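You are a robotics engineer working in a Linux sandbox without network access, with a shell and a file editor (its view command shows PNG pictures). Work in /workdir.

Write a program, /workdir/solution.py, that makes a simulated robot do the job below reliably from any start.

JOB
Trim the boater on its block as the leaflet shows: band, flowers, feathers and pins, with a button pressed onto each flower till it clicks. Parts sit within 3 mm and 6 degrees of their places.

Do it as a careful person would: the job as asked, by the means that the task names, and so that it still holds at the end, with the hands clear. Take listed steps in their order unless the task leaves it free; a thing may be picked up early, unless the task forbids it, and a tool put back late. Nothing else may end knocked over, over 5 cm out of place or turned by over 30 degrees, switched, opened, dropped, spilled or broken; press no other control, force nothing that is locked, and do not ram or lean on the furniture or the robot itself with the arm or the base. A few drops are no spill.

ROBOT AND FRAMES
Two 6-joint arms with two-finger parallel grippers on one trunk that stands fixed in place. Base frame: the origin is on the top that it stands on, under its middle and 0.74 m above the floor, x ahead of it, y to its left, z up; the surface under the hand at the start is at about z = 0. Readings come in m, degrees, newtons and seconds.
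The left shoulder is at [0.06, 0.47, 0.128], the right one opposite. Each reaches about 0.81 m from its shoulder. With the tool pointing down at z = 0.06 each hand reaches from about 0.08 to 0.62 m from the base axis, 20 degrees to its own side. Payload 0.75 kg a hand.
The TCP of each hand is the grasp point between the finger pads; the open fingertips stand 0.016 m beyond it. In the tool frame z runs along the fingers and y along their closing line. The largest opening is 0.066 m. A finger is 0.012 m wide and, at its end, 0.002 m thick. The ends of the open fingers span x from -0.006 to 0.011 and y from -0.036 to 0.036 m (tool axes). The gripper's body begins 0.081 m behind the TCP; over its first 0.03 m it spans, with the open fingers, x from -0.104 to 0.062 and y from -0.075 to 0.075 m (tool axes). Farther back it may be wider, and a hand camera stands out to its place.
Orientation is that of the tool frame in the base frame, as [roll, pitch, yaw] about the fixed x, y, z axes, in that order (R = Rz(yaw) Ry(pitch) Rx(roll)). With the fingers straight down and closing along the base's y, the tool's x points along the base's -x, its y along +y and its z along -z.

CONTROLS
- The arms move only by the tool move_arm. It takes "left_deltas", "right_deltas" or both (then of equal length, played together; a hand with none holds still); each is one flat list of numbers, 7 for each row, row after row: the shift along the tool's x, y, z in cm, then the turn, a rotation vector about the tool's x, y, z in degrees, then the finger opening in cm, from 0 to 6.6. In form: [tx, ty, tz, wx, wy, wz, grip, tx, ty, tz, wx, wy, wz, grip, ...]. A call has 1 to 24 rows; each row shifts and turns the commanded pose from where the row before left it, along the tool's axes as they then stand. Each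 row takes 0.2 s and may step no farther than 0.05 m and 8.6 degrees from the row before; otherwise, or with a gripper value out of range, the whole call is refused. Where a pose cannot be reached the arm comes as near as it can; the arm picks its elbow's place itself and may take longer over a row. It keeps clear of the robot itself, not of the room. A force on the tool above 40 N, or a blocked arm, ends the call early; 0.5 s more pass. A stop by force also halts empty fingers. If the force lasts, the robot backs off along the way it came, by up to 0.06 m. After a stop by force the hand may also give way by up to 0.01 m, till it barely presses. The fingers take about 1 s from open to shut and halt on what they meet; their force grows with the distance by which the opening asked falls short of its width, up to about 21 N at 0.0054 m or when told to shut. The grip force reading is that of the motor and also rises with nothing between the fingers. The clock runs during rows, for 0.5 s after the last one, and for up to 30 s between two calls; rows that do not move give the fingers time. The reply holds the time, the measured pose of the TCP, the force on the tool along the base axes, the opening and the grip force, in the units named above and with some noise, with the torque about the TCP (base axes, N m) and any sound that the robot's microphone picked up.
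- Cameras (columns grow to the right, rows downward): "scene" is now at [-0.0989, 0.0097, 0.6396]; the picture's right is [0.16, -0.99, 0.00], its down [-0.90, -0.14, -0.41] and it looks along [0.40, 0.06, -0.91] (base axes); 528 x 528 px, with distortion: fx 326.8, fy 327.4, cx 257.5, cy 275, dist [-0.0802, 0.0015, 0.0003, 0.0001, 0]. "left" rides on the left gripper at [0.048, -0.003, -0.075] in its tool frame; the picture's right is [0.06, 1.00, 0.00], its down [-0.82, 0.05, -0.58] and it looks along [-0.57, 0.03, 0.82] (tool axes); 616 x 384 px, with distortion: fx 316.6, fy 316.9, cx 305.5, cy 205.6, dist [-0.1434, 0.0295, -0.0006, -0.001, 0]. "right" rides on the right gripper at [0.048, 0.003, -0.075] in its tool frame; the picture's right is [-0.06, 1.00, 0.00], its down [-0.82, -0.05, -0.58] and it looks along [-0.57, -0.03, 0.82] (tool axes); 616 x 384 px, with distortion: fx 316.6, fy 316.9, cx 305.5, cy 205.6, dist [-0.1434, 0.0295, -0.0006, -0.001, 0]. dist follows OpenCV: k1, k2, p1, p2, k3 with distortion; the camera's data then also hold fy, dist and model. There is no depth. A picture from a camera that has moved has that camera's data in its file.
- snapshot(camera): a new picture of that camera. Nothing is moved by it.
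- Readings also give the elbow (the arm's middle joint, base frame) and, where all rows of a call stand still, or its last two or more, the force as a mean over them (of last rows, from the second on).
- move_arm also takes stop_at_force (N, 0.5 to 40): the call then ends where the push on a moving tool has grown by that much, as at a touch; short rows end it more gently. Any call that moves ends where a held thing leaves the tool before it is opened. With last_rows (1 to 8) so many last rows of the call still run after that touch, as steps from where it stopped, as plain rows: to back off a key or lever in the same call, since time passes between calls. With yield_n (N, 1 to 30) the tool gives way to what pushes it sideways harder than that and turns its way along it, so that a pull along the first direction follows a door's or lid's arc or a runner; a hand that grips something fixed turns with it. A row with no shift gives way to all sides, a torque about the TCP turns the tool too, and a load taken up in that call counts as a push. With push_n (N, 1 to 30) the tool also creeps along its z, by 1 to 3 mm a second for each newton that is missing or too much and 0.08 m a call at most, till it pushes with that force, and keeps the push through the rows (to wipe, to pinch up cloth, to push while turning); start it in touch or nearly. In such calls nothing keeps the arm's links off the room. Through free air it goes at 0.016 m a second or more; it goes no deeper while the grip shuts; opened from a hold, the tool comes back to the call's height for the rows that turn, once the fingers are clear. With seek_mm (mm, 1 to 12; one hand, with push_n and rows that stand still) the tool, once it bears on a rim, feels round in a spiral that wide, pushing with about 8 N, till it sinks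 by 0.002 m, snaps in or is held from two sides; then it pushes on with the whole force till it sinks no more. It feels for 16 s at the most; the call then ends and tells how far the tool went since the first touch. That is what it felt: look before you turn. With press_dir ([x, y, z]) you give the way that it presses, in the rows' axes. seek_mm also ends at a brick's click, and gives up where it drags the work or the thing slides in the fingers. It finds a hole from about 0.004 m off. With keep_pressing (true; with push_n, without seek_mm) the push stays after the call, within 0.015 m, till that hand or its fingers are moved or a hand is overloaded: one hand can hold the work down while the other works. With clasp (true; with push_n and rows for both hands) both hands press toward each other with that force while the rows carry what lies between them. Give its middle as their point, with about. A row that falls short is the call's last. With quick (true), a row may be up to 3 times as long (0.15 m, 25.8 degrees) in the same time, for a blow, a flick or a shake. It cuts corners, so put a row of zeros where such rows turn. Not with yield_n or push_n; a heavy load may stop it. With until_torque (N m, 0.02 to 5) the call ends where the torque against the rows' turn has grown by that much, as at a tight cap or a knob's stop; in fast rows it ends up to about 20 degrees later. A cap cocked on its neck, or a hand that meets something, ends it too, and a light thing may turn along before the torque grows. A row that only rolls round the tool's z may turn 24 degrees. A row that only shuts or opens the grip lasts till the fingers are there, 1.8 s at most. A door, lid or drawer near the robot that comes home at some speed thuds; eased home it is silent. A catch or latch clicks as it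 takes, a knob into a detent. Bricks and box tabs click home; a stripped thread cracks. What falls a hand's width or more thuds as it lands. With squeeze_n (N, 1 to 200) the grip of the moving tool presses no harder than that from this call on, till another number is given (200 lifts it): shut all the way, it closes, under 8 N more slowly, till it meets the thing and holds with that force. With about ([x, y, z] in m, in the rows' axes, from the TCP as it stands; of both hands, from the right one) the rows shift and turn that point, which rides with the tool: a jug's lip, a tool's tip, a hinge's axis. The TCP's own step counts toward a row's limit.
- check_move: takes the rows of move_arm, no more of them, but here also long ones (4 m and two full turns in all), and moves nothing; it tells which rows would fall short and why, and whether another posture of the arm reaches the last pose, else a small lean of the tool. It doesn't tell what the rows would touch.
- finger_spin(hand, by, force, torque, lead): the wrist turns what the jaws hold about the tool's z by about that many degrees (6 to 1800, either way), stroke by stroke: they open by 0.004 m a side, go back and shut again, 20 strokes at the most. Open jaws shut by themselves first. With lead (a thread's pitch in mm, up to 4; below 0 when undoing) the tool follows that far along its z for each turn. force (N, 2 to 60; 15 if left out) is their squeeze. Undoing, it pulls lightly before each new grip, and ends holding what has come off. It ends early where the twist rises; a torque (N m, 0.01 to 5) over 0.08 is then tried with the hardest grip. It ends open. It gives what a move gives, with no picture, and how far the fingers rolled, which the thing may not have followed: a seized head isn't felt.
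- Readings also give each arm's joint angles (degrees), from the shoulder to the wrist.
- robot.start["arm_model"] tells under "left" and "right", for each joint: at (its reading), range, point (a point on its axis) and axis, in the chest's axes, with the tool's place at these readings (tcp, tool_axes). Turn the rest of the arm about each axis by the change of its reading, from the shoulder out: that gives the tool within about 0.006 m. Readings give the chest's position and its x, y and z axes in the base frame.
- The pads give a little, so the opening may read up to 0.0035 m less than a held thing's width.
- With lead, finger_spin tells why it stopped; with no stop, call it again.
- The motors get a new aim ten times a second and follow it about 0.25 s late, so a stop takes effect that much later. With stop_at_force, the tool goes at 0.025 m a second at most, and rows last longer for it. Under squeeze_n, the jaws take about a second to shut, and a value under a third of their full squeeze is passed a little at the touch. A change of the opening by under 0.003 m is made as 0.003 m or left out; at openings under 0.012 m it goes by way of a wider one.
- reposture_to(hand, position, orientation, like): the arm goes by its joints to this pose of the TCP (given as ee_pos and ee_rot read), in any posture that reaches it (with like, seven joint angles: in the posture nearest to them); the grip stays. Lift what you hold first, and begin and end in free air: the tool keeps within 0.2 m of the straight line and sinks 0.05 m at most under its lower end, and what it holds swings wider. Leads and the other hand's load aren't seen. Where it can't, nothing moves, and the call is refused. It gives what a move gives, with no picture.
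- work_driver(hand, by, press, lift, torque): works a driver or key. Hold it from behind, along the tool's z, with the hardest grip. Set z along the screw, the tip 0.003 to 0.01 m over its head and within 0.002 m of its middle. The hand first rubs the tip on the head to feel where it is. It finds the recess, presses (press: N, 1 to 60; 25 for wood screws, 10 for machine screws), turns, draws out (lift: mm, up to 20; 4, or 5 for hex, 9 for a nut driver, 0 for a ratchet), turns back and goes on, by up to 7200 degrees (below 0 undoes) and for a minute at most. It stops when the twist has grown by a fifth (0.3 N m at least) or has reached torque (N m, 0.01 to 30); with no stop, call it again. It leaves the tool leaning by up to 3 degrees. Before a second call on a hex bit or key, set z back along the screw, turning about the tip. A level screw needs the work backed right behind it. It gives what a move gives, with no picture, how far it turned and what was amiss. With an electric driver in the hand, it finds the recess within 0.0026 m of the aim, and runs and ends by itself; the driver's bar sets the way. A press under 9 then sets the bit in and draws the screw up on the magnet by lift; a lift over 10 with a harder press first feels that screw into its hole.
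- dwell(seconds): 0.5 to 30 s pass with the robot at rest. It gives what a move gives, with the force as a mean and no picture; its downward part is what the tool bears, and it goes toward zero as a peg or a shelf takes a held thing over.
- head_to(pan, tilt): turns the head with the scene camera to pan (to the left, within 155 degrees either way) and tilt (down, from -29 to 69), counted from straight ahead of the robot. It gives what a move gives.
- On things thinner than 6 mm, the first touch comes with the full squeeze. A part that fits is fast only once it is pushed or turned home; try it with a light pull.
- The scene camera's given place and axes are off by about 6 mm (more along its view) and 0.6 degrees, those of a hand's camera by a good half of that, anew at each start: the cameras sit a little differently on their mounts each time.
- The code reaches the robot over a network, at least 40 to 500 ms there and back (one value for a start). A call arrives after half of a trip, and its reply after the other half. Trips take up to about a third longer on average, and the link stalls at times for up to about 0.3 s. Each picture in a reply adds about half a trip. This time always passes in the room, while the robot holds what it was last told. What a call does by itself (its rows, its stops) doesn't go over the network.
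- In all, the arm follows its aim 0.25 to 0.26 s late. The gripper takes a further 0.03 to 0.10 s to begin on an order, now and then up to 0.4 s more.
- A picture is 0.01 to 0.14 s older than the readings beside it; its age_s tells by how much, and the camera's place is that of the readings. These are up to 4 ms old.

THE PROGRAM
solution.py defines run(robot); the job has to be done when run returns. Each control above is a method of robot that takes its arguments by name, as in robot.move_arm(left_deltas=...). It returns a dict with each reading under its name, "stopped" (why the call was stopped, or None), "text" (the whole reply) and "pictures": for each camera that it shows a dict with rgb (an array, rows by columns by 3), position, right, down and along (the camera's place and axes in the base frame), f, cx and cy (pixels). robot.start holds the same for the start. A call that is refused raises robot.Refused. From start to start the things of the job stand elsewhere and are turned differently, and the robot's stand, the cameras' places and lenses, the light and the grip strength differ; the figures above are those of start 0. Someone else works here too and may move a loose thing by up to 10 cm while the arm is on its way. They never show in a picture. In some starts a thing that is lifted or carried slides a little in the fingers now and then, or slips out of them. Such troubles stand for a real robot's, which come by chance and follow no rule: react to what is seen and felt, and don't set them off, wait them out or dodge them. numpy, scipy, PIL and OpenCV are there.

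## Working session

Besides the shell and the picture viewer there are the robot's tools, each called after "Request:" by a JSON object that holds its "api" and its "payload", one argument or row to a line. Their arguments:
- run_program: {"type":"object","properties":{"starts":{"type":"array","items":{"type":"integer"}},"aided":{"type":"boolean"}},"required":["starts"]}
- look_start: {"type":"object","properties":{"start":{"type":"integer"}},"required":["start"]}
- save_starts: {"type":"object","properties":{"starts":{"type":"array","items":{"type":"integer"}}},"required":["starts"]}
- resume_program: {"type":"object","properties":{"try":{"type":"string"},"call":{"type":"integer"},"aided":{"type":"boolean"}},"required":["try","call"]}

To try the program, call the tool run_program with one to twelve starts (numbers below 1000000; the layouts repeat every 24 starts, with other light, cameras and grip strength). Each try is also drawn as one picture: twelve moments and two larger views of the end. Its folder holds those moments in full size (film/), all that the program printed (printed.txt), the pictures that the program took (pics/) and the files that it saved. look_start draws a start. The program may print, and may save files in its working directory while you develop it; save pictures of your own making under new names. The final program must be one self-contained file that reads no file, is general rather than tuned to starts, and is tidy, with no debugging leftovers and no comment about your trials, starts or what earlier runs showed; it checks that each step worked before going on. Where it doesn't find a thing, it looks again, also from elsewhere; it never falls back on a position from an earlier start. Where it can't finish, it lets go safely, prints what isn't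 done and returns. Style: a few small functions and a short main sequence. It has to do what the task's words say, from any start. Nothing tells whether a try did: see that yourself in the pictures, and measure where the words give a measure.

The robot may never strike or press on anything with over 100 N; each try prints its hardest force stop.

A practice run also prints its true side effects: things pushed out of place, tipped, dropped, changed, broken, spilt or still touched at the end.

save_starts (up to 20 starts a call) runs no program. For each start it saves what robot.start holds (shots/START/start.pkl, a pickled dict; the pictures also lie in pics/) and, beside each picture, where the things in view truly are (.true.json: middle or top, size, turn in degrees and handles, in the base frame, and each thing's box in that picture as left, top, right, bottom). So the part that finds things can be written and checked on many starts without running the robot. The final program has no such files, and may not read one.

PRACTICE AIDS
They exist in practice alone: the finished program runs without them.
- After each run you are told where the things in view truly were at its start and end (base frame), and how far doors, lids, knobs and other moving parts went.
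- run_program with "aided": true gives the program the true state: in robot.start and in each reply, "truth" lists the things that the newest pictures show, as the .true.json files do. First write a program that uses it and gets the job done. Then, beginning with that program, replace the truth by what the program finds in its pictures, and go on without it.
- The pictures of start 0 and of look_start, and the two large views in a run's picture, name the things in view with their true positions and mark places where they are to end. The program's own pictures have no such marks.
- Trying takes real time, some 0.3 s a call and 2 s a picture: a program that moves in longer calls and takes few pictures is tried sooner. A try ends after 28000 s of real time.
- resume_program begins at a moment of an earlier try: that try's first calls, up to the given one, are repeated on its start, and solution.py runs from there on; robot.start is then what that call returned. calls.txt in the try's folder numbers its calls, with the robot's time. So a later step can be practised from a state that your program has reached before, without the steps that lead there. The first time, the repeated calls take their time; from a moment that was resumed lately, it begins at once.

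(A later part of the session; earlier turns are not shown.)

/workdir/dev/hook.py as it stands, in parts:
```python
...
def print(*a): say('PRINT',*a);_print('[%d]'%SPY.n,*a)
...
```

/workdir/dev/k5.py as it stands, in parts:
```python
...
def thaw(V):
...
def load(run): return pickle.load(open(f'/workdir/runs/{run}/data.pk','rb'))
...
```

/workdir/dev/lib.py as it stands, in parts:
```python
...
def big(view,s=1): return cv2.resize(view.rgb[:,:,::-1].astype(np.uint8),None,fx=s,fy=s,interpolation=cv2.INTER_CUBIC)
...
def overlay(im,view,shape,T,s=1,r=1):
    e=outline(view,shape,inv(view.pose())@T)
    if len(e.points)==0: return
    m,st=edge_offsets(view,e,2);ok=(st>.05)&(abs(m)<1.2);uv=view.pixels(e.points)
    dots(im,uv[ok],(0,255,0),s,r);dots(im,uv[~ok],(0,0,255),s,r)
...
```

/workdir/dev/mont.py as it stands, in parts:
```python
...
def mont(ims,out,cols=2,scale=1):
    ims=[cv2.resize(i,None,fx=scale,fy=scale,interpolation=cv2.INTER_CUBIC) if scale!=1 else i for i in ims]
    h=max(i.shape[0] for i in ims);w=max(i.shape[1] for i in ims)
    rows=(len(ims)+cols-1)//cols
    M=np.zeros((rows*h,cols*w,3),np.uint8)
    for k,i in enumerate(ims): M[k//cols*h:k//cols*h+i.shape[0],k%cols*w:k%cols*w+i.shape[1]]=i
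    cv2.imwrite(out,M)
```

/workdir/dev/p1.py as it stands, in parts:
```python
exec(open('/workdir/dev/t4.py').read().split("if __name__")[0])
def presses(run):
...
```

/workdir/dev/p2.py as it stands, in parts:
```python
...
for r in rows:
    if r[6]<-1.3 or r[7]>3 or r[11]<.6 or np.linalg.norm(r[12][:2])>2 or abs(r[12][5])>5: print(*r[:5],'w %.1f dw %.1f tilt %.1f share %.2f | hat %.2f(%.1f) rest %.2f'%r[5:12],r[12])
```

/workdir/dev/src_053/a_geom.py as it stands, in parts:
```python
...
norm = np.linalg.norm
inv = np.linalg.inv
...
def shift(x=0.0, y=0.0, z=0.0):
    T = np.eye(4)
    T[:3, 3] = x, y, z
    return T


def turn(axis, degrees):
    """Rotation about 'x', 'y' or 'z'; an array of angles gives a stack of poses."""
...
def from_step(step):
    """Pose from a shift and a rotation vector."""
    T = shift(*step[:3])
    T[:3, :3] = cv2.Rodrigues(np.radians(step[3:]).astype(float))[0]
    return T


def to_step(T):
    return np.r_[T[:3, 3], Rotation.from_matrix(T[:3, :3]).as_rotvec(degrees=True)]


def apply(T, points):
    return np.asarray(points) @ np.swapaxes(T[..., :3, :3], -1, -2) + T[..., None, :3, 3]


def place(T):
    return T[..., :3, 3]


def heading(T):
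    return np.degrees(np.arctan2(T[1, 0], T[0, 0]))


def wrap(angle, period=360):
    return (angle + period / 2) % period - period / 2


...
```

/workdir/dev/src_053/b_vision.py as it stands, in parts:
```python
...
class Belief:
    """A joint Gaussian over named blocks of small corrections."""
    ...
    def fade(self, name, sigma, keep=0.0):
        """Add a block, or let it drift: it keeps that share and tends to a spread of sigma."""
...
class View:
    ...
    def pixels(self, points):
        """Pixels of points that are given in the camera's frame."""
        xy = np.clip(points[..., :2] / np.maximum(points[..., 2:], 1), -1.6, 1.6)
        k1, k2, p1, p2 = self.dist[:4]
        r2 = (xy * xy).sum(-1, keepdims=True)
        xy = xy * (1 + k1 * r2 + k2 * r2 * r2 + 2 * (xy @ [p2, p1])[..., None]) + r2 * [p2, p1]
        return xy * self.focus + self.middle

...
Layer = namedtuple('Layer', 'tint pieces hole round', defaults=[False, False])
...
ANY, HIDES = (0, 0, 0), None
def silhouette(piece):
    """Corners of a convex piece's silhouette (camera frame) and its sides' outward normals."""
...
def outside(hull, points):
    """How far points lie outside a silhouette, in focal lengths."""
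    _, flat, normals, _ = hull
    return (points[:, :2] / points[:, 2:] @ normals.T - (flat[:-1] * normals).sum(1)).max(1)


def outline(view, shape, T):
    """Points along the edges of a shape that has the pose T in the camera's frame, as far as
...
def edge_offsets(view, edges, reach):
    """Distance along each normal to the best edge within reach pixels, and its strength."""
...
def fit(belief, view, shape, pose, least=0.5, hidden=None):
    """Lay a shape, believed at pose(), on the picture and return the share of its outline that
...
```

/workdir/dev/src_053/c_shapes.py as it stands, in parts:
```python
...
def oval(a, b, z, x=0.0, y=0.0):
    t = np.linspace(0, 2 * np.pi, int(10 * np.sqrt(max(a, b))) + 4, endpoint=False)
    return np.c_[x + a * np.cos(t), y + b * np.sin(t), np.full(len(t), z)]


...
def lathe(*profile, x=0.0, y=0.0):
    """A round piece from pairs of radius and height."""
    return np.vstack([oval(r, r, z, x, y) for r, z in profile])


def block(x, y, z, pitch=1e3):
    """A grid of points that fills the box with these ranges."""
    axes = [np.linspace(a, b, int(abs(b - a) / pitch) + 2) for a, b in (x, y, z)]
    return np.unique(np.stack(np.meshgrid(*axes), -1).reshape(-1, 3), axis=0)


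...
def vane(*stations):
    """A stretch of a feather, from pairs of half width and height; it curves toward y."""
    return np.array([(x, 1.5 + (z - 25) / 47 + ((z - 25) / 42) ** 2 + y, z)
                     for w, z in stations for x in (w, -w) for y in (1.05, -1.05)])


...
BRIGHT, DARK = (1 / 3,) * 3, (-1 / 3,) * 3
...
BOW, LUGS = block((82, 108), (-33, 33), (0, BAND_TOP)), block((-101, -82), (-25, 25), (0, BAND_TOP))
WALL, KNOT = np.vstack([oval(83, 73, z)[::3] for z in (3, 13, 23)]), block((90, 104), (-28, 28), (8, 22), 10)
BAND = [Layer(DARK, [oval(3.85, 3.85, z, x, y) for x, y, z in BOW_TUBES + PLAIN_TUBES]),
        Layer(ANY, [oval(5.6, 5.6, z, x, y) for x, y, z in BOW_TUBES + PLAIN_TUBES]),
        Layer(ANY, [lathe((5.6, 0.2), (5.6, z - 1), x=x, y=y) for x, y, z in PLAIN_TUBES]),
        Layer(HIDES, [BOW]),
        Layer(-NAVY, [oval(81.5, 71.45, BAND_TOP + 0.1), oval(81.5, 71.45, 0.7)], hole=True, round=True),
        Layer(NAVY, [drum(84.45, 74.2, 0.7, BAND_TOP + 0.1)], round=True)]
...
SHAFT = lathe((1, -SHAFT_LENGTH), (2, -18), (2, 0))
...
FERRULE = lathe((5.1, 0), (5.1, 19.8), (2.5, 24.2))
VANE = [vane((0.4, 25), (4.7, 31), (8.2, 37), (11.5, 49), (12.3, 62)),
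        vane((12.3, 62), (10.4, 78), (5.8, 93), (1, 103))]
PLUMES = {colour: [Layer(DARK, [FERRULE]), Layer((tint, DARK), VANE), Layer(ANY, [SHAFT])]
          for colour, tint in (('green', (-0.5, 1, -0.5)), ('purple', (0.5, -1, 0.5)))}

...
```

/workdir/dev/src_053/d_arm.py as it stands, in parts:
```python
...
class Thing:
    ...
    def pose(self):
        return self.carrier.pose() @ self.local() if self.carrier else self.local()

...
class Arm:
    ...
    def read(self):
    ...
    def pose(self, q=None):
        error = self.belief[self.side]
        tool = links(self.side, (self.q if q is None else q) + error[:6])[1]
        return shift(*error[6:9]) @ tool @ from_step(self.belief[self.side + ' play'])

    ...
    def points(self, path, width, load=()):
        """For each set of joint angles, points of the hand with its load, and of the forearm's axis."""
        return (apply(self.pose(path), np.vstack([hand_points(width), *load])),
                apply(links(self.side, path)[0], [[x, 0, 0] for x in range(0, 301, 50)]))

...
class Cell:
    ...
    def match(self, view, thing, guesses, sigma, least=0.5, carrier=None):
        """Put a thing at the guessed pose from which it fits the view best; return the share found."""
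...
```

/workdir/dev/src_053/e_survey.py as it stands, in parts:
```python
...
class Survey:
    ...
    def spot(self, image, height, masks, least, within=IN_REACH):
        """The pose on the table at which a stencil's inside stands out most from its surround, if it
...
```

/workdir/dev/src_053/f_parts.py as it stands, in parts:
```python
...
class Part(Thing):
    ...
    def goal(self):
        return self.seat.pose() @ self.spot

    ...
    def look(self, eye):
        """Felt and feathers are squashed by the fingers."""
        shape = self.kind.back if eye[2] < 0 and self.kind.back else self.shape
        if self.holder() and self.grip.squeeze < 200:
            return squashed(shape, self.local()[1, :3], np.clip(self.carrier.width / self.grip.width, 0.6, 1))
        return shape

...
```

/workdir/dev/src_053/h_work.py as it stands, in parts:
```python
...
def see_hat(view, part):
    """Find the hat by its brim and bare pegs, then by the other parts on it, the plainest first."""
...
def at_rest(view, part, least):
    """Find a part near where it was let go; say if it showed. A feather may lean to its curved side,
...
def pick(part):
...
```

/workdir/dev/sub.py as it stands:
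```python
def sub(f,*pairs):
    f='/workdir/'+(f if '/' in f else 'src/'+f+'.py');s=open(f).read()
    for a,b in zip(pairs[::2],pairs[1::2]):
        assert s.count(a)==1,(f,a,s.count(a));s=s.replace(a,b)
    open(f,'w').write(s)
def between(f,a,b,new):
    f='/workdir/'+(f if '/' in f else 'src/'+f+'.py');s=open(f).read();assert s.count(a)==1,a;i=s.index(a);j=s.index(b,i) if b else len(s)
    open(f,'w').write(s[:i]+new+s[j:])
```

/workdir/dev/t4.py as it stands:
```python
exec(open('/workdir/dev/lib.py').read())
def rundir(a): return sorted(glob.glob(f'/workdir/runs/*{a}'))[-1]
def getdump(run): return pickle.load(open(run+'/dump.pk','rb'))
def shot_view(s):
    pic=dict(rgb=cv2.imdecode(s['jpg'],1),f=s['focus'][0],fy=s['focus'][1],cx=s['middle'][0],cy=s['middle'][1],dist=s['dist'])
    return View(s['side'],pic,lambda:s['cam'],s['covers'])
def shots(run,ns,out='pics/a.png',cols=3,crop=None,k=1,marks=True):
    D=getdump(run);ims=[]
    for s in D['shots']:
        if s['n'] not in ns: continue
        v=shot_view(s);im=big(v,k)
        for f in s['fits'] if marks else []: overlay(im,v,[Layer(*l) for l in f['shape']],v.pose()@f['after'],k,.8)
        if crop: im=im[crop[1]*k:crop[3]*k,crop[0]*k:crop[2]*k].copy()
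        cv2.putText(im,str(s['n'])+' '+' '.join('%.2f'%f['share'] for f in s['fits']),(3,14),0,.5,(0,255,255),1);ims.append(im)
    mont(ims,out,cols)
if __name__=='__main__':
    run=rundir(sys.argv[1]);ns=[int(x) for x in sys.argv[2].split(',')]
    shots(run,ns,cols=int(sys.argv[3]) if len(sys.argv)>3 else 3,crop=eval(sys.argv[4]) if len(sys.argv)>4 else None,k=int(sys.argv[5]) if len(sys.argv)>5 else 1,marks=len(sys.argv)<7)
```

View /workdir/pics/b.png

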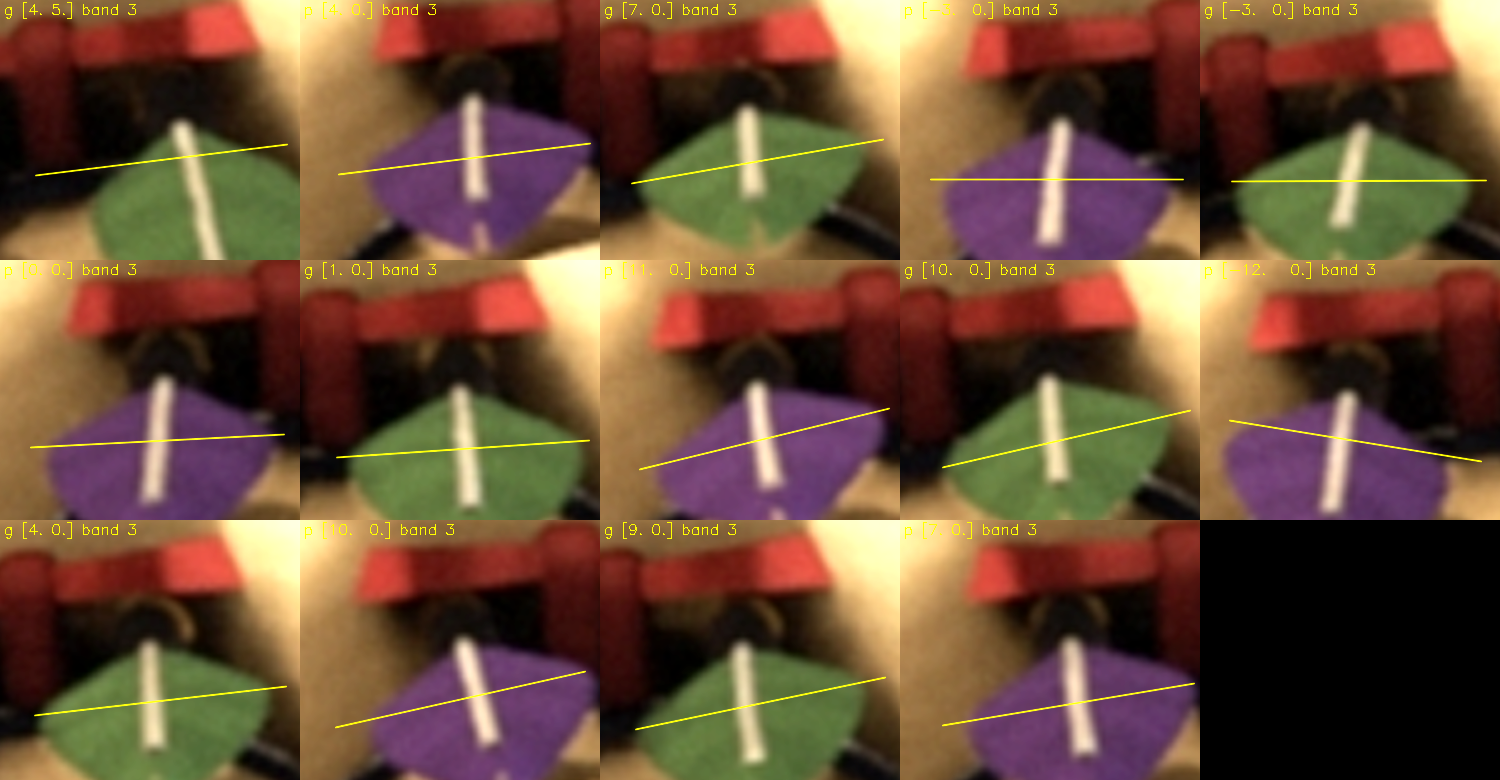

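```bash
cd /workdir; cat > dev/k8.py <<'P'
exec(open('/workdir/dev/k5.py').read().split("if __name__")[0])
import multiprocessing as mp
def prep(V):
    cell,view,part=thaw(V);see_hat(view,part)
    c=V['cell'].copy();c['belief']=(cell.belief.mean.copy(),cell.belief.cov.copy(),dict(cell.belief.slots))
    return dict(V,cell=c,cam=view.pose(),goal=part.goal(),band=heading(cell['band'].pose()))
if __name__=='__main__':
    VS=[dict(v,run=r) for r in '054_start303 054_start311 054_start322 054_start326 054_start327 055_start311 055_start326'.split() for v in load(r)[1]]
    with mp.Pool(2) as p: out=p.map(prep,VS)
    pickle.dump(out,open('dev/fviews.pk','wb'))
    for r in sorted(set(v['run'] for v in out)):
        print(r,np.array([v['band']-v['state'][2,3] for v in out if v['run']==r]))
P
time python3 dev/k8.py
```

```text
054_start303 [-0.4 -0.3  0.2  0.6]
054_start311 [ 0.6  0.2  0.4  1.1 -0.5  1.1 -0.5  0.   0.3  0.2 -0.2 -0.2 -0.3  0.1  0.1 -1.4  0.2  0.4]
054_start322 [-0.4 -1.4 -0.   0.7]
054_start326 [ 0.1 -0.   0.2  0.1  1.2 -0.5 -2.8 -0.8  0.5 -3.5 -4.1 -5.9 -2.3 -1.6  0.1 -2.1 -2.  -1.9  0.5 -1.6  0.7  4.9]
054_start327 [-1.1 -0.5 -0.5 -0.5]
055_start311 [-1.2  1.  -0.6 -1.4  0.9 -0.4 -0.2 -0.6  0.4 -0.8  0.2 -0.5 -0.  -0.6 -0.3  0.2  0.5  0.4 -0.6 -0.3  0.7 -1.1  0.1 -0.2 -0.4 -1.  -0.5  0.5 -0.6  0.8 -0.  -0.3  0.   1.6  1.4  0.4 -0.3 -0.9  0.
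  0.2  1.2  0.1]
055_start326 [ 1.5  3.4 -0.9  0.3  0.3  2.7 -2.2 -0.8 -0.4  0.4 -4.3 -1.1 -3.9  0.6 -2.9 -1.5 -1.4  0.3 -2.6 -1.5  1.1 -1.5 -0.1 -0.4 -0.7 -3.9 -0.9  0.2 -3.2 -3.7 -1.   0.4 -0.3  0.1  0.5]
real	1m2.342s
user	2m1.826s
sys	0m0.555s
```

```bash
cd /workdir; cat > dev/k9.py <<'P'
exec(open('/workdir/dev/t4.py').read().split("if __name__")[0])
C=[]
for run in sorted(glob.glob('runs/053_*')):
    for s in getdump(run)['shots']:
        if s['side']=='scene' or 'band' not in s['poses']: continue
        f=[f for f in s['fits'] if len(f['shape'])==6 and f['share']>.8]
        if not f: continue
        T=f[-1]['after'];p=apply(T,[(104,0,13)])[0];v=shot_view(s);uv=v.pixels(p)
        if p[2]>60 and (abs(uv-v.size/2)<v.size/2-60).all() and not any(outside(h,p[None])[0]<.1 for h in map(silhouette,s['covers']) if h):
            eye=place(inv(T))-(104,0,13);C.append(dict(s=dict(s,fits=[]),T=T,eye=eye,d=norm(p),run=run))
print(len(C));pickle.dump(C,open('dev/bows.pk','wb'))
E=np.array([c['eye']/norm(c['eye']) for c in C]);d=np.array([c['d'] for c in C]);pick=[int(d.argmin())]
for _ in range(11): pick.append(int((norm(E[:,None]-E[pick],axis=-1).min(1)/d**1.5*(E[:,0]>-.35)).argmax()))
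ims=[]
for k in pick:
    c=C[k];v=shot_view(c['s']);S=c['d']/316*4.2;im=big(v,S);uv=(v.pixels(apply(c['T'],[(104,0,13)])[0])*S).astype(int)
    im=np.pad(im,((200,200),(200,200),(0,0)))[uv[1]+20:uv[1]+380,uv[0]+20:uv[0]+380].copy();im=np.clip(im*1.3,0,255).astype(np.uint8);cv2.putText(im,'%d %s'%(k,c['eye'].round()),(3,14),0,.5,(0,255,255),1);ims.append(im)
mont(ims,'pics/b.png',4)
P
time python3 dev/k9.py
```

```text
65
real	0m2.064s
user	0m2.121s
sys	0m0.128s
```

View /workdir/pics/b.png

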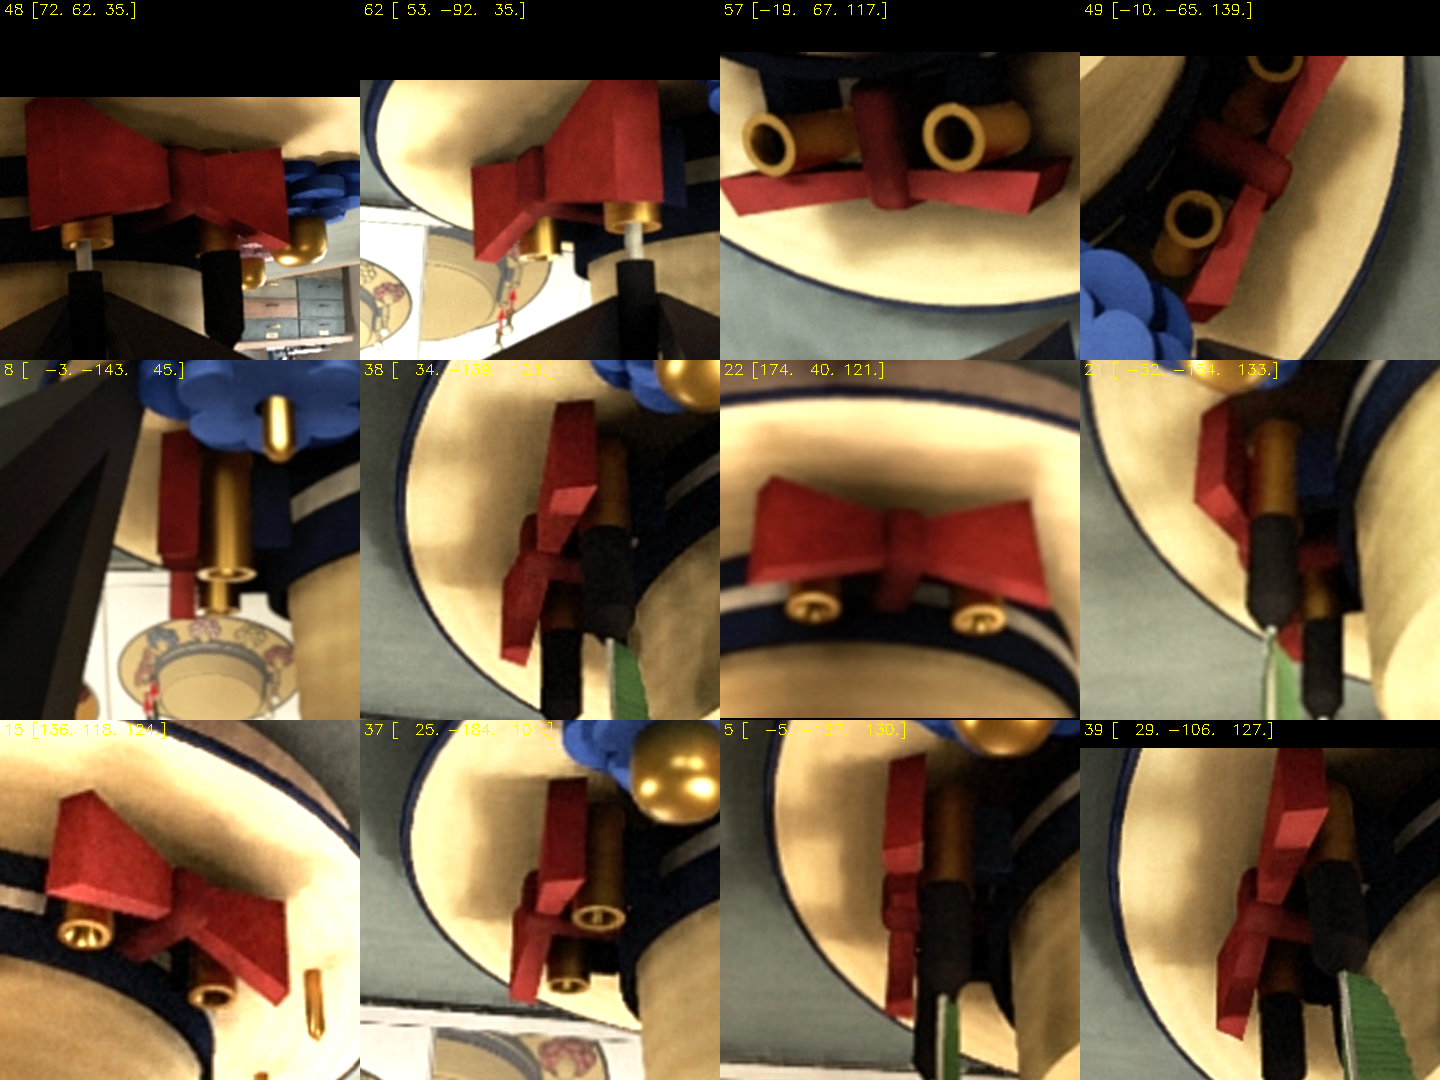

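```bash
cd /workdir; cat > dev/k10.py <<'P'
exec(open('/workdir/dev/t4.py').read().split("if __name__")[0])
from scipy.optimize import least_squares
C=pickle.load(open('dev/bows.pk','rb'));VS=[shot_view(c['s']) for c in C]
RED=(1,-1,-.5)
def pieces(p):
    zc=p[0];st=[(4,*p[1:4]),(p[4],*p[5:8]),(p[8],*p[9:12])]
    w=[np.array([(x,s*y,zc+u*h) for y,h,a,b in st for x in (a,b) for u in (1,-1)]) for s in (1,-1)]
    return w+[block((85,p[12]),(-p[13],p[13]),(zc-p[14],zc+p[14]))]
p=np.array([13,4.5,101,105,25,11,101,107,32,9,101,105,107,4,6.]);p0=p.copy()
def detect(v,T,shape,reach,layer=0):
    e=outline(v,shape,T)
    if len(e.points)<5: return np.zeros((0,3))
    m,s=edge_offsets(v,e,reach);ok=(s>.25)&(e.layers==layer)
    pts=e.points/e.points[:,2:];pts[:,:2]+=e.normals*(m/v.focus[0])[:,None]
    return pts[ok]
def resid(pcs,T,pts,f):
    H=[h for h in (silhouette(apply(T,q)) for q in pcs) if h]
    return np.min([outside(h,pts) for h in H],0)*f if len(pts) else np.zeros(0)
if __name__=='__main__':
  for reach in (7,5,4,3,2.5,2):
    P=[detect(v,c['T'],[Layer(RED,pieces(p))],reach) for v,c in zip(VS,C)]
    r=least_squares(lambda p:np.concatenate([resid(pieces(p),c['T'],q,316) for c,q in zip(C,P)]+[(p-p0)*.3]),p,loss='soft_l1',f_scale=.5,diff_step=1e-3,max_nfev=8)
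    p=r.x;print(reach,p,np.median(abs(r.fun)),len(r.fun))
  ims=[]
  for k in (48,62,57,49,8,38,22,21,15,37,5,39):
    c=C[k];v=VS[k];S=c['d']/316*4.2;im=big(v,S);overlay(im,v,[Layer(RED,pieces(p))],v.pose()@c['T'],S,1.2);uv=(v.pixels(apply(c['T'],[(104,0,13)])[0])*S).astype(int)
    ims.append(np.pad(im,((200,200),(200,200),(0,0)))[uv[1]+20:uv[1]+380,uv[0]+20:uv[0]+380].copy())
  mont(ims,'pics/b.png',4)
P
time python3 dev/k10.py
```

```text
7 [ 13.2   5.8 101.4 105.8  27.7  10.9 100.6 107.9  33.2  11.9 100.4 106.6 108.2   4.1   6. ] 0.5312673368845563 2555
5 [ 13.1   5.4 101.2 106.   30.7  12.3 101.1 107.8  33.8  12.1 100.4 102.5 108.2   4.2   6. ] 0.42176594457711325 2845
4 [ 13.1   5.4 101.1 106.   30.8  12.4 101.2 107.8  33.9  12.2 100.4 101.5 108.2   4.2   6. ] 0.40852150053536807 2882
3 [ 13.1   5.4 101.  106.   30.8  12.4 101.2 107.7  33.9  12.2 100.4 101.7 108.2   4.2   6. ] 0.40770554507050427 2869
2.5 [ 13.1   5.4 101.  106.   30.8  12.4 101.2 107.7  33.9  12.2 100.4 101.7 108.2   4.2   6. ] 0.4034706084208437 2852
2 [ 13.1   5.4 101.  106.   30.8  12.4 101.2 107.7  33.9  12.2 100.4 101.6 108.2   4.3   6. ] 0.3991661495533177 2837
real	0m11.031s
user	0m13.650s
sys	0m0.309s
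```

View /workdir/pics/b.png

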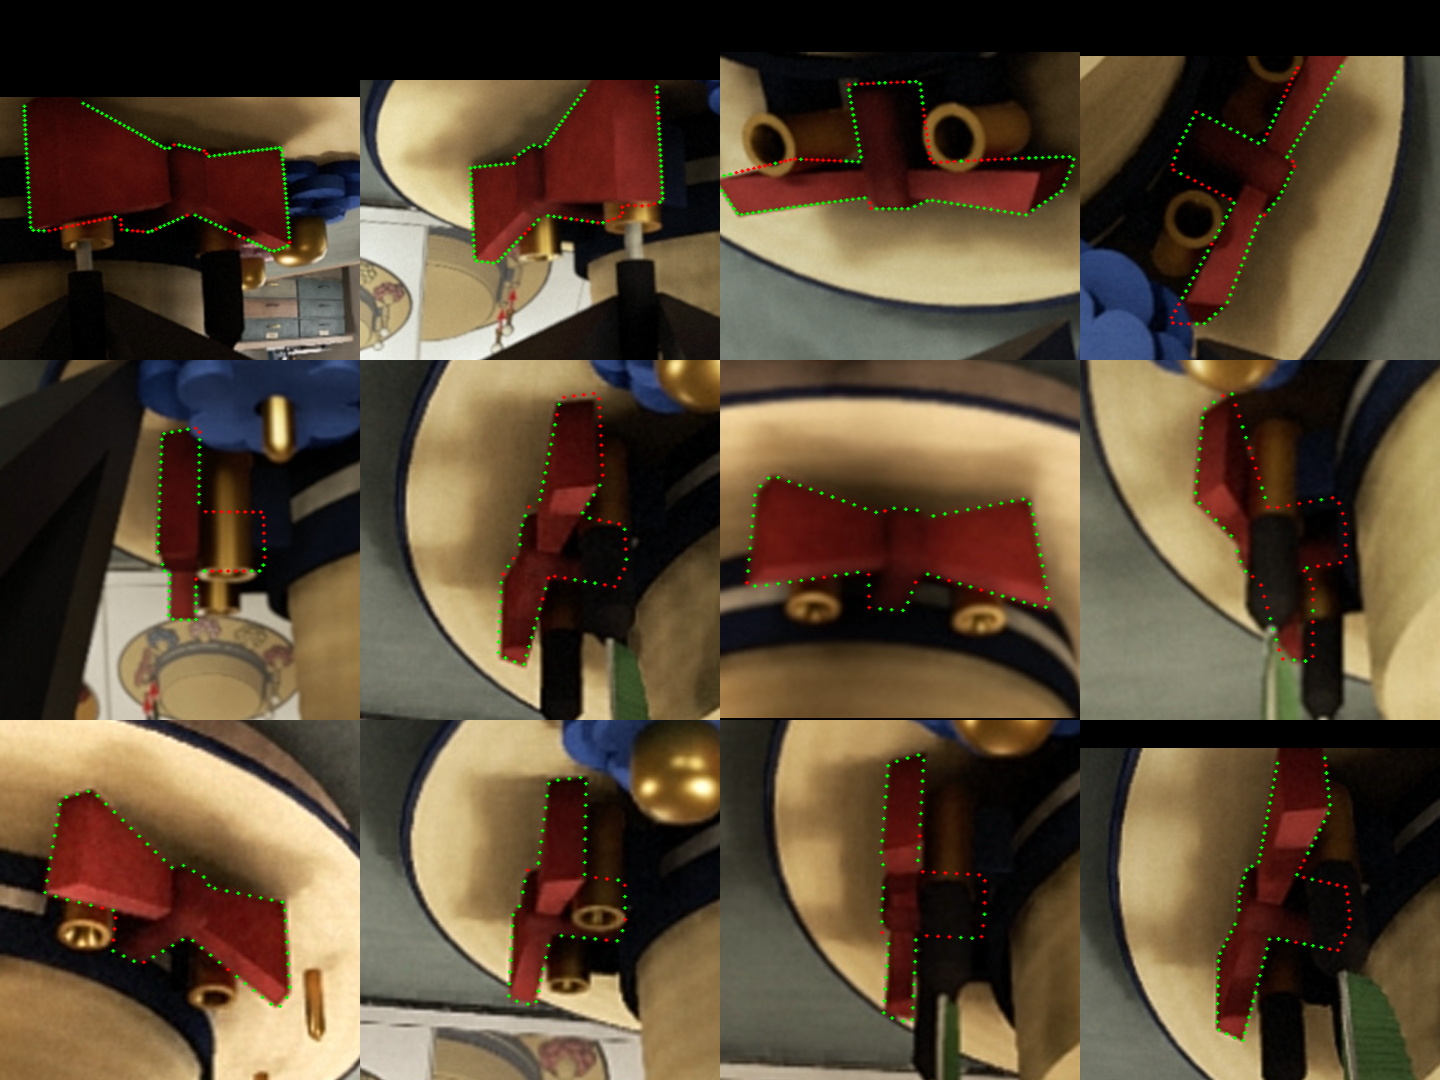

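```bash
cd /workdir; cat > dev/k9.py <<'P'
exec(open('/workdir/dev/t4.py').read().split("if __name__")[0])
C=[]
for run in sorted(glob.glob('runs/053_*'))+sorted(glob.glob('runs/052_*')):
    for s in getdump(run)['shots']:
      for f in s['fits']:
        if s['side']=='scene' or len(f['shape'])!=3 or len(f['shape'][1][1])!=2 or np.shape(f['shape'][1][0])!=(2,3) or f['shape'][0][0]!=DARK or f['share']<.75: continue
        T=f['after'];v=shot_view(s);p=apply(T,[(0,3,30),(0,3,62),(0,6,103)]);uv=v.pixels(p)
        if p[:,2].min()>40 and (abs(uv-v.size/2)<v.size/2-10).all() and not any(outside(h,p).min()<.03 for h in map(silhouette,s['covers']) if h):
            eye=place(inv(T))-(0,3,62);C.append(dict(s=dict(s,fits=[]),T=T,eye=eye,d=norm(p[1]),run=run,tint=f['shape'][1][0]))
print(len(C));pickle.dump(C,open('dev/vanes.pk','wb'))
E=np.array([c['eye']/norm(c['eye']) for c in C]);d=np.array([c['d'] for c in C]);pick=[int(d.argmin())]
for _ in range(11): pick.append(int((norm(E[:,None]-E[pick],axis=-1).min(1)/d**1.5).argmax()))
print(pick)
ims=[]
for k in pick:
    c=C[k];v=shot_view(c['s']);S=c['d']/316*4.6;im=big(v,S);uv=(v.pixels(apply(c['T'],[(0,3,58)])[0])*S).astype(int)
    im=np.pad(im,((250,250),(250,250),(0,0)))[uv[1]:uv[1]+500,uv[0]+130:uv[0]+370].copy();im=np.clip(im*1.3,0,255).astype(np.uint8);cv2.putText(im,'%d %s'%(k,c['eye'].round()),(3,14),0,.45,(0,255,255),1);ims.append(im)
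mont(ims,'pics/b.png',6)
P
time python3 dev/k9.py
```

```text
341
[98, 310, 3, 158, 171, 220, 168, 155, 146, 166, 94, 112]
real	0m2.507s
user	0m2.291s
sys	0m0.363s
```

View /workdir/pics/b.png

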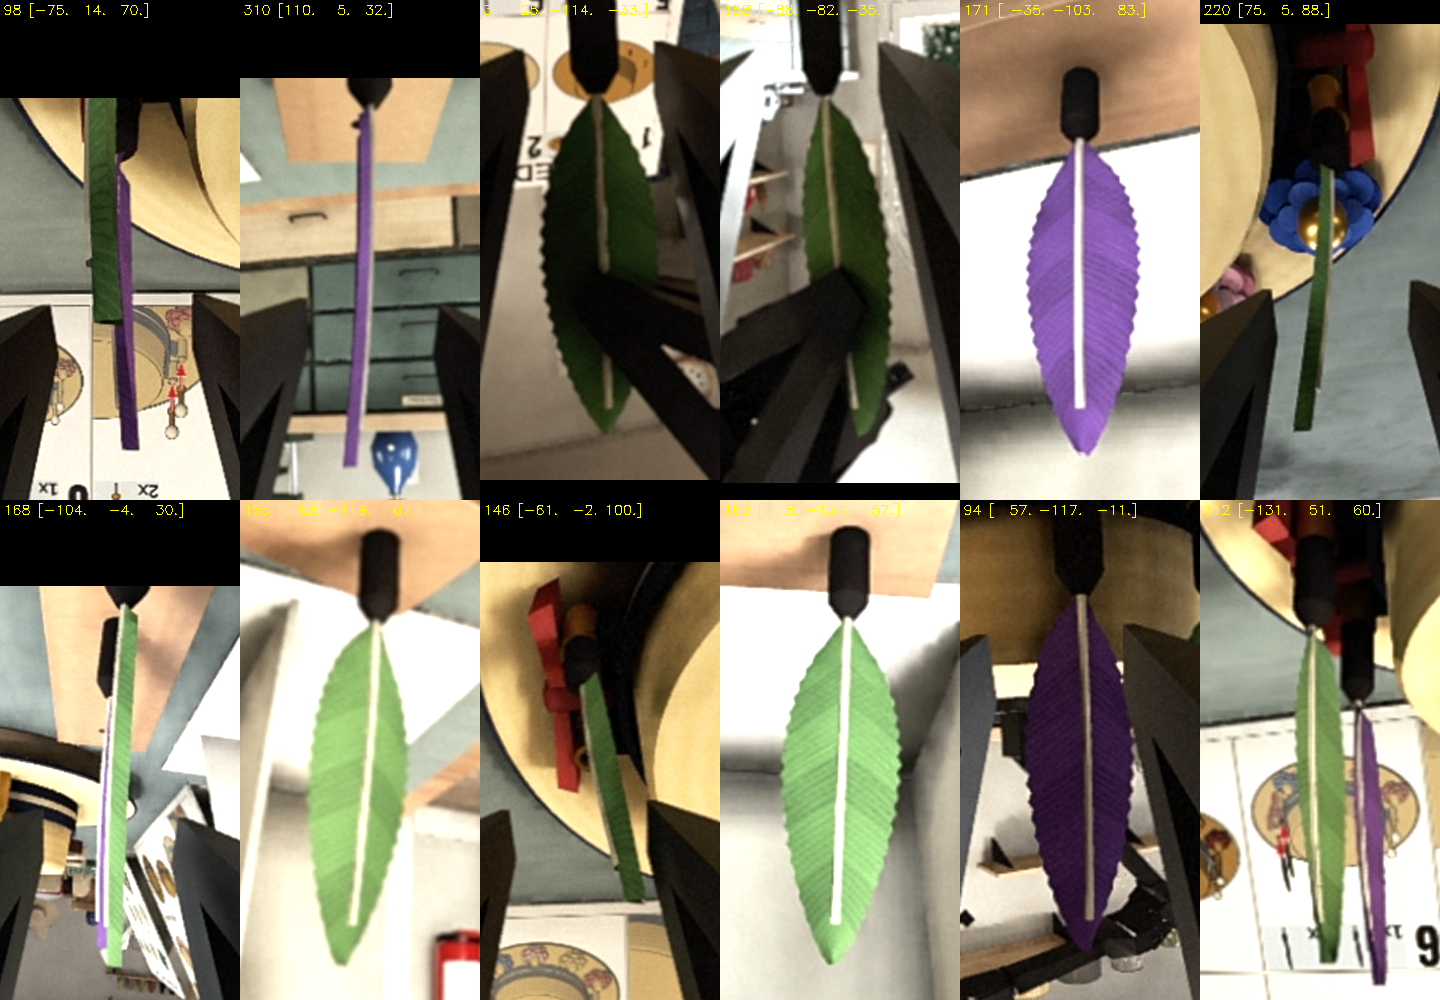

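```bash
cd /workdir; cat > dev/k11.py <<'P'
exec(open('/workdir/dev/t4.py').read().split("if __name__")[0])
exec(open('/workdir/dev/k5.py').read().split("if __name__")[0])
from scipy.optimize import least_squares
ZS=np.array([25,31,37,49,62,78,93,103.])
def model(p,tint):
    z=ZS.copy();z[0],z[-1]=p[8],p[9];u=(z-25)/78;y=p[10]+p[11]*u+p[12]*u*u
    sec=[np.array([(s*w,yy+t*p[13],zz) for s in (1,-1) for t in (1,-1)]) for w,yy,zz in zip(p[:8],y,z)]
    V=[np.vstack(sec[a:b]) for a,b in ((0,4),(3,5),(4,6),(5,8))]
    zr=np.array([24,48,72,p[14]]);u=(zr-25)/78;yr=p[15]+p[16]*u+p[17]*u*u
    R=[lathe((p[18],zz),y=yy) for yy,zz in zip(yr,zr)]
    return [Layer(BRIGHT,[np.vstack(R[k:k+2]) for k in range(3)]),Layer(DARK,[FERRULE]),Layer(tint,V)]
p=np.array([.4,4.7,8.2,11.5,12.3,10.4,5.8,1,25,103,1.5,1.66,3.45,1.05,94,.2,1.66,3.45,.9]);p0=p.copy()
def detect(v,T,shape,reach):
    e=outline(v,shape,T);m,s=edge_offsets(v,e,reach);ok=s>.15
    pts=e.points/e.points[:,2:];pts[:,:2]+=e.normals*(m/v.focus[0])[:,None]
    return [pts[ok&(e.layers==k)] for k in range(3)]
def resid(shape,T,P):
    return np.concatenate([np.min([outside(h,pts) for h in [silhouette(apply(T,q)) for q in l.pieces]],0)*316 if len(pts) else np.zeros(0) for l,pts in zip(shape,P)])
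if __name__=='__main__':
  O=[]
  for V in pickle.load(open('dev/fviews.pk','rb')):
    cell,view,part=thaw(V);i=int(part.name[0]=='p');st=V['state']
    if st[i,4]>0.5 or abs(wrap(st[i,3]))>20: continue
    cam=V['cam'];view.pose=lambda cam=cam:cam
    T=shift(*place(V['goal']))@turn('z',st[i,3])
    O.append(dict(v=view,T=inv(cam)@T,tint=part.shape[1].tint,sig=np.array([1.5,1.5,1,.6,.6,.8]),tag=V['tag']))
  C=[c for c in pickle.load(open('dev/vanes.pk','rb')) if c['eye'][1]<5 and c['eye'][2]>20]
  for c in C[::4]: O.append(dict(v=shot_view(c['s']),T=c['T'],tint=c['tint'],sig=np.array([3,3,3,3,3,3.]),tag='side'))
  print(len(O))
  for o in O:
    b=Belief();b.fade('x',o['sig']);cam=o['v'].pose();o['share']=fit(b,o['v'],model(p,o['tint']),lambda:cam@o['T']@from_step(b['x']),0.1);o['x']=b['x'].copy()
  for reach in (4,3,2.5,2,2):
    H,g,keep=np.diag(np.full(len(p),.5**2)),-(p-p0)*.5**2,[];allr=[]
    shapes=[model(p+1e-2*e,0) for e in np.eye(len(p))]
    for o in O:
        S=model(p,o['tint']);T=o['T']@from_step(o['x']);P=detect(o['v'],T,S,reach);r=resid(S,T,P);allr.append(r)
        A=np.transpose([(resid(s,T,P)-r)/1e-2 for s in shapes]);B=np.transpose([(resid(S,o['T']@from_step(o['x']+1e-2*e),P)-r)/1e-2 for e in np.eye(6)])
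        w=1/(1+(r/.7)**2)/.6**2*min(1,40/max(len(r),1));D=inv(B.T*w@B+np.diag(o['sig']**-2.));E=A.T*w@B;gb=-B.T*w@r-o['x']/o['sig']**2
        H+=A.T*w@A-E@D@E.T;g+=-A.T*w@r-E@D@gb;keep.append((D,E,gb))
    dp=np.linalg.solve(H,g);p=p+dp
    for o,(D,E,gb) in zip(O,keep): o['x']=o['x']+D@(gb-E.T@dp)
    print(reach,p.round(2).tolist(),np.median(abs(np.concatenate(allr))))
  for tag in set(o['tag'] for o in O): X=np.array([o['x'] for o in O if o['tag']==tag]);print(tag,X.mean(0),X.std(0))
  pickle.dump(p,open('dev/vane_p.pk','wb'))
P
time python3 dev/k11.py
```

```text
145
4 [1.03, 4.97, 8.28, 11.77, 12.84, 10.69, 6.07, 1.2, 24.68, 103.12, 2.15, 1.2, 3.78, 1.05, 94.27, 0.03, 1.44, 4.12, 0.87] 0.41543969767098765
3 [1.27, 5.04, 8.3, 11.89, 13.02, 10.77, 6.17, 1.33, 24.62, 103.14, 2.28, 1.2, 3.64, 1.01, 94.35, -0.09, 1.07, 4.43, 0.86] 0.3119476743252597
2.5 [1.47, 5.05, 8.31, 11.93, 13.08, 10.82, 6.24, 1.44, 24.69, 103.18, 2.31, 1.04, 3.63, 0.96, 94.48, -0.18, 0.6, 4.69, 0.85] 0.28582036001433714
2 [1.58, 5.08, 8.35, 11.96, 13.11, 10.85, 6.28, 1.53, 24.61, 103.16, 2.31, 1.02, 3.57, 0.91, 94.65, -0.26, 0.25, 4.84, 0.85] 0.27065951604471383
2 [1.71, 5.13, 8.4, 12.0, 13.13, 10.87, 6.31, 1.6, 24.59, 103.12, 2.31, 1.04, 3.52, 0.85, 94.77, -0.29, -0.09, 5.05, 0.85] 0.259616514686886
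side [ 0.4  0.1 -0.7 -0.   0.5  0.1] [0.8 0.6 0.8 0.4 1.  1.8]
out0 [ 0.1 -0.2 -0.   0.1  0.   0.2] [2.1 1.6 0.7 0.3 0.1 0.2]
out-15 [ 0.5 -0.4 -0.2 -0.  -0.1  0. ] [1.5 0.8 0.3 0.3 0.1 0.3]
out15 [ 0.2 -0.2  0.2 -0.1  0.1  0.2] [1.2 1.6 1.  0.4 0.1 0.2]
real	0m12.821s
user	0m12.455s
sys	0m0.592s
```

```bash
cd /workdir; cp -r src dev/src_056pre; python3 - <<'P'
exec(open('dev/sub.py').read())
sub('c_shapes',
"""    return np.array([(x, 1.5 + (z - 25) / 47 + ((z - 25) / 42) ** 2 + y, z)
                     for w, z in stations for x in (w, -w) for y in (1.05, -1.05)])
""","""    return np.array([(x, 2.3 + (z - 25) / 75 + ((z - 25) / 41.5) ** 2 + y, z)
                     for w, z in stations for x in (w, -w) for y in (0.9, -0.9)])


def rib(*heights):
    return np.vstack([oval(0.85, 0.85, z, 0, ((z - 25) / 35) ** 2 - 0.3) for z in heights])
""",
"""VANE = [vane((0.4, 25), (4.7, 31), (8.2, 37), (11.5, 49), (12.3, 62)),
        vane((12.3, 62), (10.4, 78), (5.8, 93), (1, 103))]
PLUMES = {colour: [Layer(DARK, [FERRULE]), Layer((tint, DARK), VANE), Layer(ANY, [SHAFT])]
""","""VANE = [vane((1.7, 24.6), (5.1, 31), (8.4, 37), (12, 49), (13.1, 62)), vane((12, 49), (13.1, 62), (10.9, 78)),
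        vane((13.1, 62), (10.9, 78), (6.3, 93), (1.6, 103))]
RIB = Layer(BRIGHT, [rib(24, 42, 60), rib(60, 78, 94.7)])
PLUMES = {colour: [RIB, Layer(DARK, [FERRULE]), Layer((tint, DARK), VANE), Layer(ANY, [SHAFT])]
""",
"""        Layer(HIDES, [BOW]),
""","""        Layer((1, -1, -0.5), [WING, WING * (1, -1, 1), block((100, 108.2), (-4.2, 4.2), (7, 19))]),
        Layer(HIDES, [BOW]),
""",
"""BAND = [Layer(DARK,""","""WING = np.array([(x, y, 13 + z * side) for side in (1, -1)
                 for x, y, z in ((101, 4, 5.4), (106, 4, 5.4), (107.7, 30.8, 12.4), (100.8, 33.9, 12.2))])
BAND = [Layer(DARK,""")
sub('f_parts','''        """Felt and feathers are squashed by the fingers."""
        shape = self.kind.back if eye[2] < 0 and self.kind.back else self.shape
''','''        """A feather's rib shows from one side only. Felt and feathers are squashed by the fingers."""
        shape = self.kind.back if eye[2] < 0 and self.kind.back else self.shape
        shape = [layer for layer in shape if layer is not RIB or eye[1] < -0.25 * abs(eye[0])]
''')
P
cat > dev/k6.py <<'P'
exec(open('/workdir/dev/k5.py').read().split("if __name__")[0])
import collections,multiprocessing as mp
def one(V):
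    cell,view,part=thaw(V);see_hat(view,part);out=[];saved=cell.belief.mean.copy(),cell.belief.cov.copy()
    for mode in MODES:
        cell.belief.mean,cell.belief.cov=saved[0].copy(),saved[1].copy()
        ok=MODES[mode](view,part);st=V['state']
        k=int(part.name[0]=='p');T=part.pose();off=to_step(inv(part.goal())@T);hat=heading(cell['hat'].pose())
        out.append((V['tag'],mode,wrap(heading(T)-hat-(st[k,3]-st[3,3]-90)),np.hypot(*off[3:5]),st[k,4],wrap(heading(cell['band'].pose())-hat-(st[2,3]-st[3,3]-90)),wrap(st[k,3]-st[2,3]-90),off[5],ok))
    return out
def wide(sig,syaw,yaws=(0,),pos=.7):
    def f(view,part):
        G=np.array([part.spot@turn('z',y)@turn('x',l) for y in yaws for l in (0,-4.3)])
        return part.cell.match(view,part,G,(pos,pos,.3,sig,sig,syaw),.3,part.seat)
    return f
MODES={'old':lambda v,p:at_rest(v,p,.3),'w2.5':wide(2.5,10),'w1':wide(1,10)}
def report(VS):
    with mp.Pool(2) as p: out=sum(p.map(one,VS),[])
    R=collections.defaultdict(list)
    for o in out: R[o[:2]].append(o[2:])
    for k in sorted(R):
        a=np.array(R[k],float);up=a[:,2]<2;g=abs(a[:,4])<15
        print(*k,len(a),'share %.2f'%a[:,6].mean(),'yaw err %.1f sd %.1f max %.1f'%(a[g,0].mean(),a[g,0].std(),abs(a[g,0]).max()),'slope %.2f'%np.polyfit(a[g,4],a[g,5],1)[0],'| tilt upright %.1f max %.1f leaning'%(a[up,1].mean(),a[up,1].max()),a[~up,1],'| band err %.1f sd %.1f'%(a[:,3].mean(),a[:,3].std()))
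if __name__=='__main__':
    report([v for r in sys.argv[1:] or '054_start303 054_start311 054_start322 054_start326 054_start327 055_start311 055_start326'.split() for v in load(r)[1]])
P
time OMP_NUM_THREADS=1 python3 dev/k6.py
```

```text
out-15 old 37 share 1.00 yaw err 0.0 sd 2.5 max 8.3 slope 0.70 | tilt upright 2.3 max 5.2 leaning [4.5 5.2 2.5 4.7 4.4 4.5 6.2] | band err 0.2 sd 0.4
out-15 w1 37 share 0.76 yaw err 0.2 sd 1.8 max 7.6 slope 0.90 | tilt upright 1.9 max 4.6 leaning [4.5 5.1 2.2 4.7 3.8 4.1 4.9] | band err 0.2 sd 0.4
out-15 w2.5 37 share 0.77 yaw err 0.4 sd 1.8 max 7.5 slope 0.89 | tilt upright 2.0 max 5.1 leaning [4.5 5.2 5.5 4.7 4.4 4.5 6.1] | band err 0.2 sd 0.4
out0 old 48 share 1.00 yaw err 0.9 sd 4.4 max 10.0 slope 0.68 | tilt upright 1.5 max 4.7 leaning [5.2 5.6 5.4 5.8 5.4 5.3 4.9 6.2] | band err 0.0 sd 0.8
out0 w1 48 share 0.87 yaw err 1.3 sd 4.9 max 11.2 slope 0.89 | tilt upright 1.3 max 4.1 leaning [5.2 5.4 0.  5.3 5.3 4.9 4.9 5.9] | band err 0.0 sd 0.7
out0 w2.5 48 share 0.88 yaw err 1.3 sd 5.0 max 10.9 slope 0.89 | tilt upright 1.4 max 4.5 leaning [5.1 5.4 5.2 5.5 5.4 4.9 4.9 6.1] | band err 0.0 sd 0.7
out15 old 44 share 1.00 yaw err 1.6 sd 0.8 max 3.5 slope 0.87 | tilt upright 1.4 max 3.8 leaning [5.1 6.  5.1 5.  4.7 4.8 3.9 5.6] | band err 0.1 sd 0.6
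out15 w1 44 share 0.90 yaw err 1.9 sd 0.8 max 3.6 slope 1.06 | tilt upright 1.6 max 4.1 leaning [5.2 5.4 3.9 5.  4.9 3.7 4.5 5.5] | band err 0.1 sd 0.5
out15 w2.5 44 share 0.89 yaw err 1.9 sd 0.8 max 3.7 slope 1.06 | tilt upright 1.4 max 4.0 leaning [5.2 5.9 3.  4.9 4.8 5.2 4.2 5.5] | band err 0.1 sd 0.5
real	1m39.484s
user	3m6.900s
sys	0m0.747s
```

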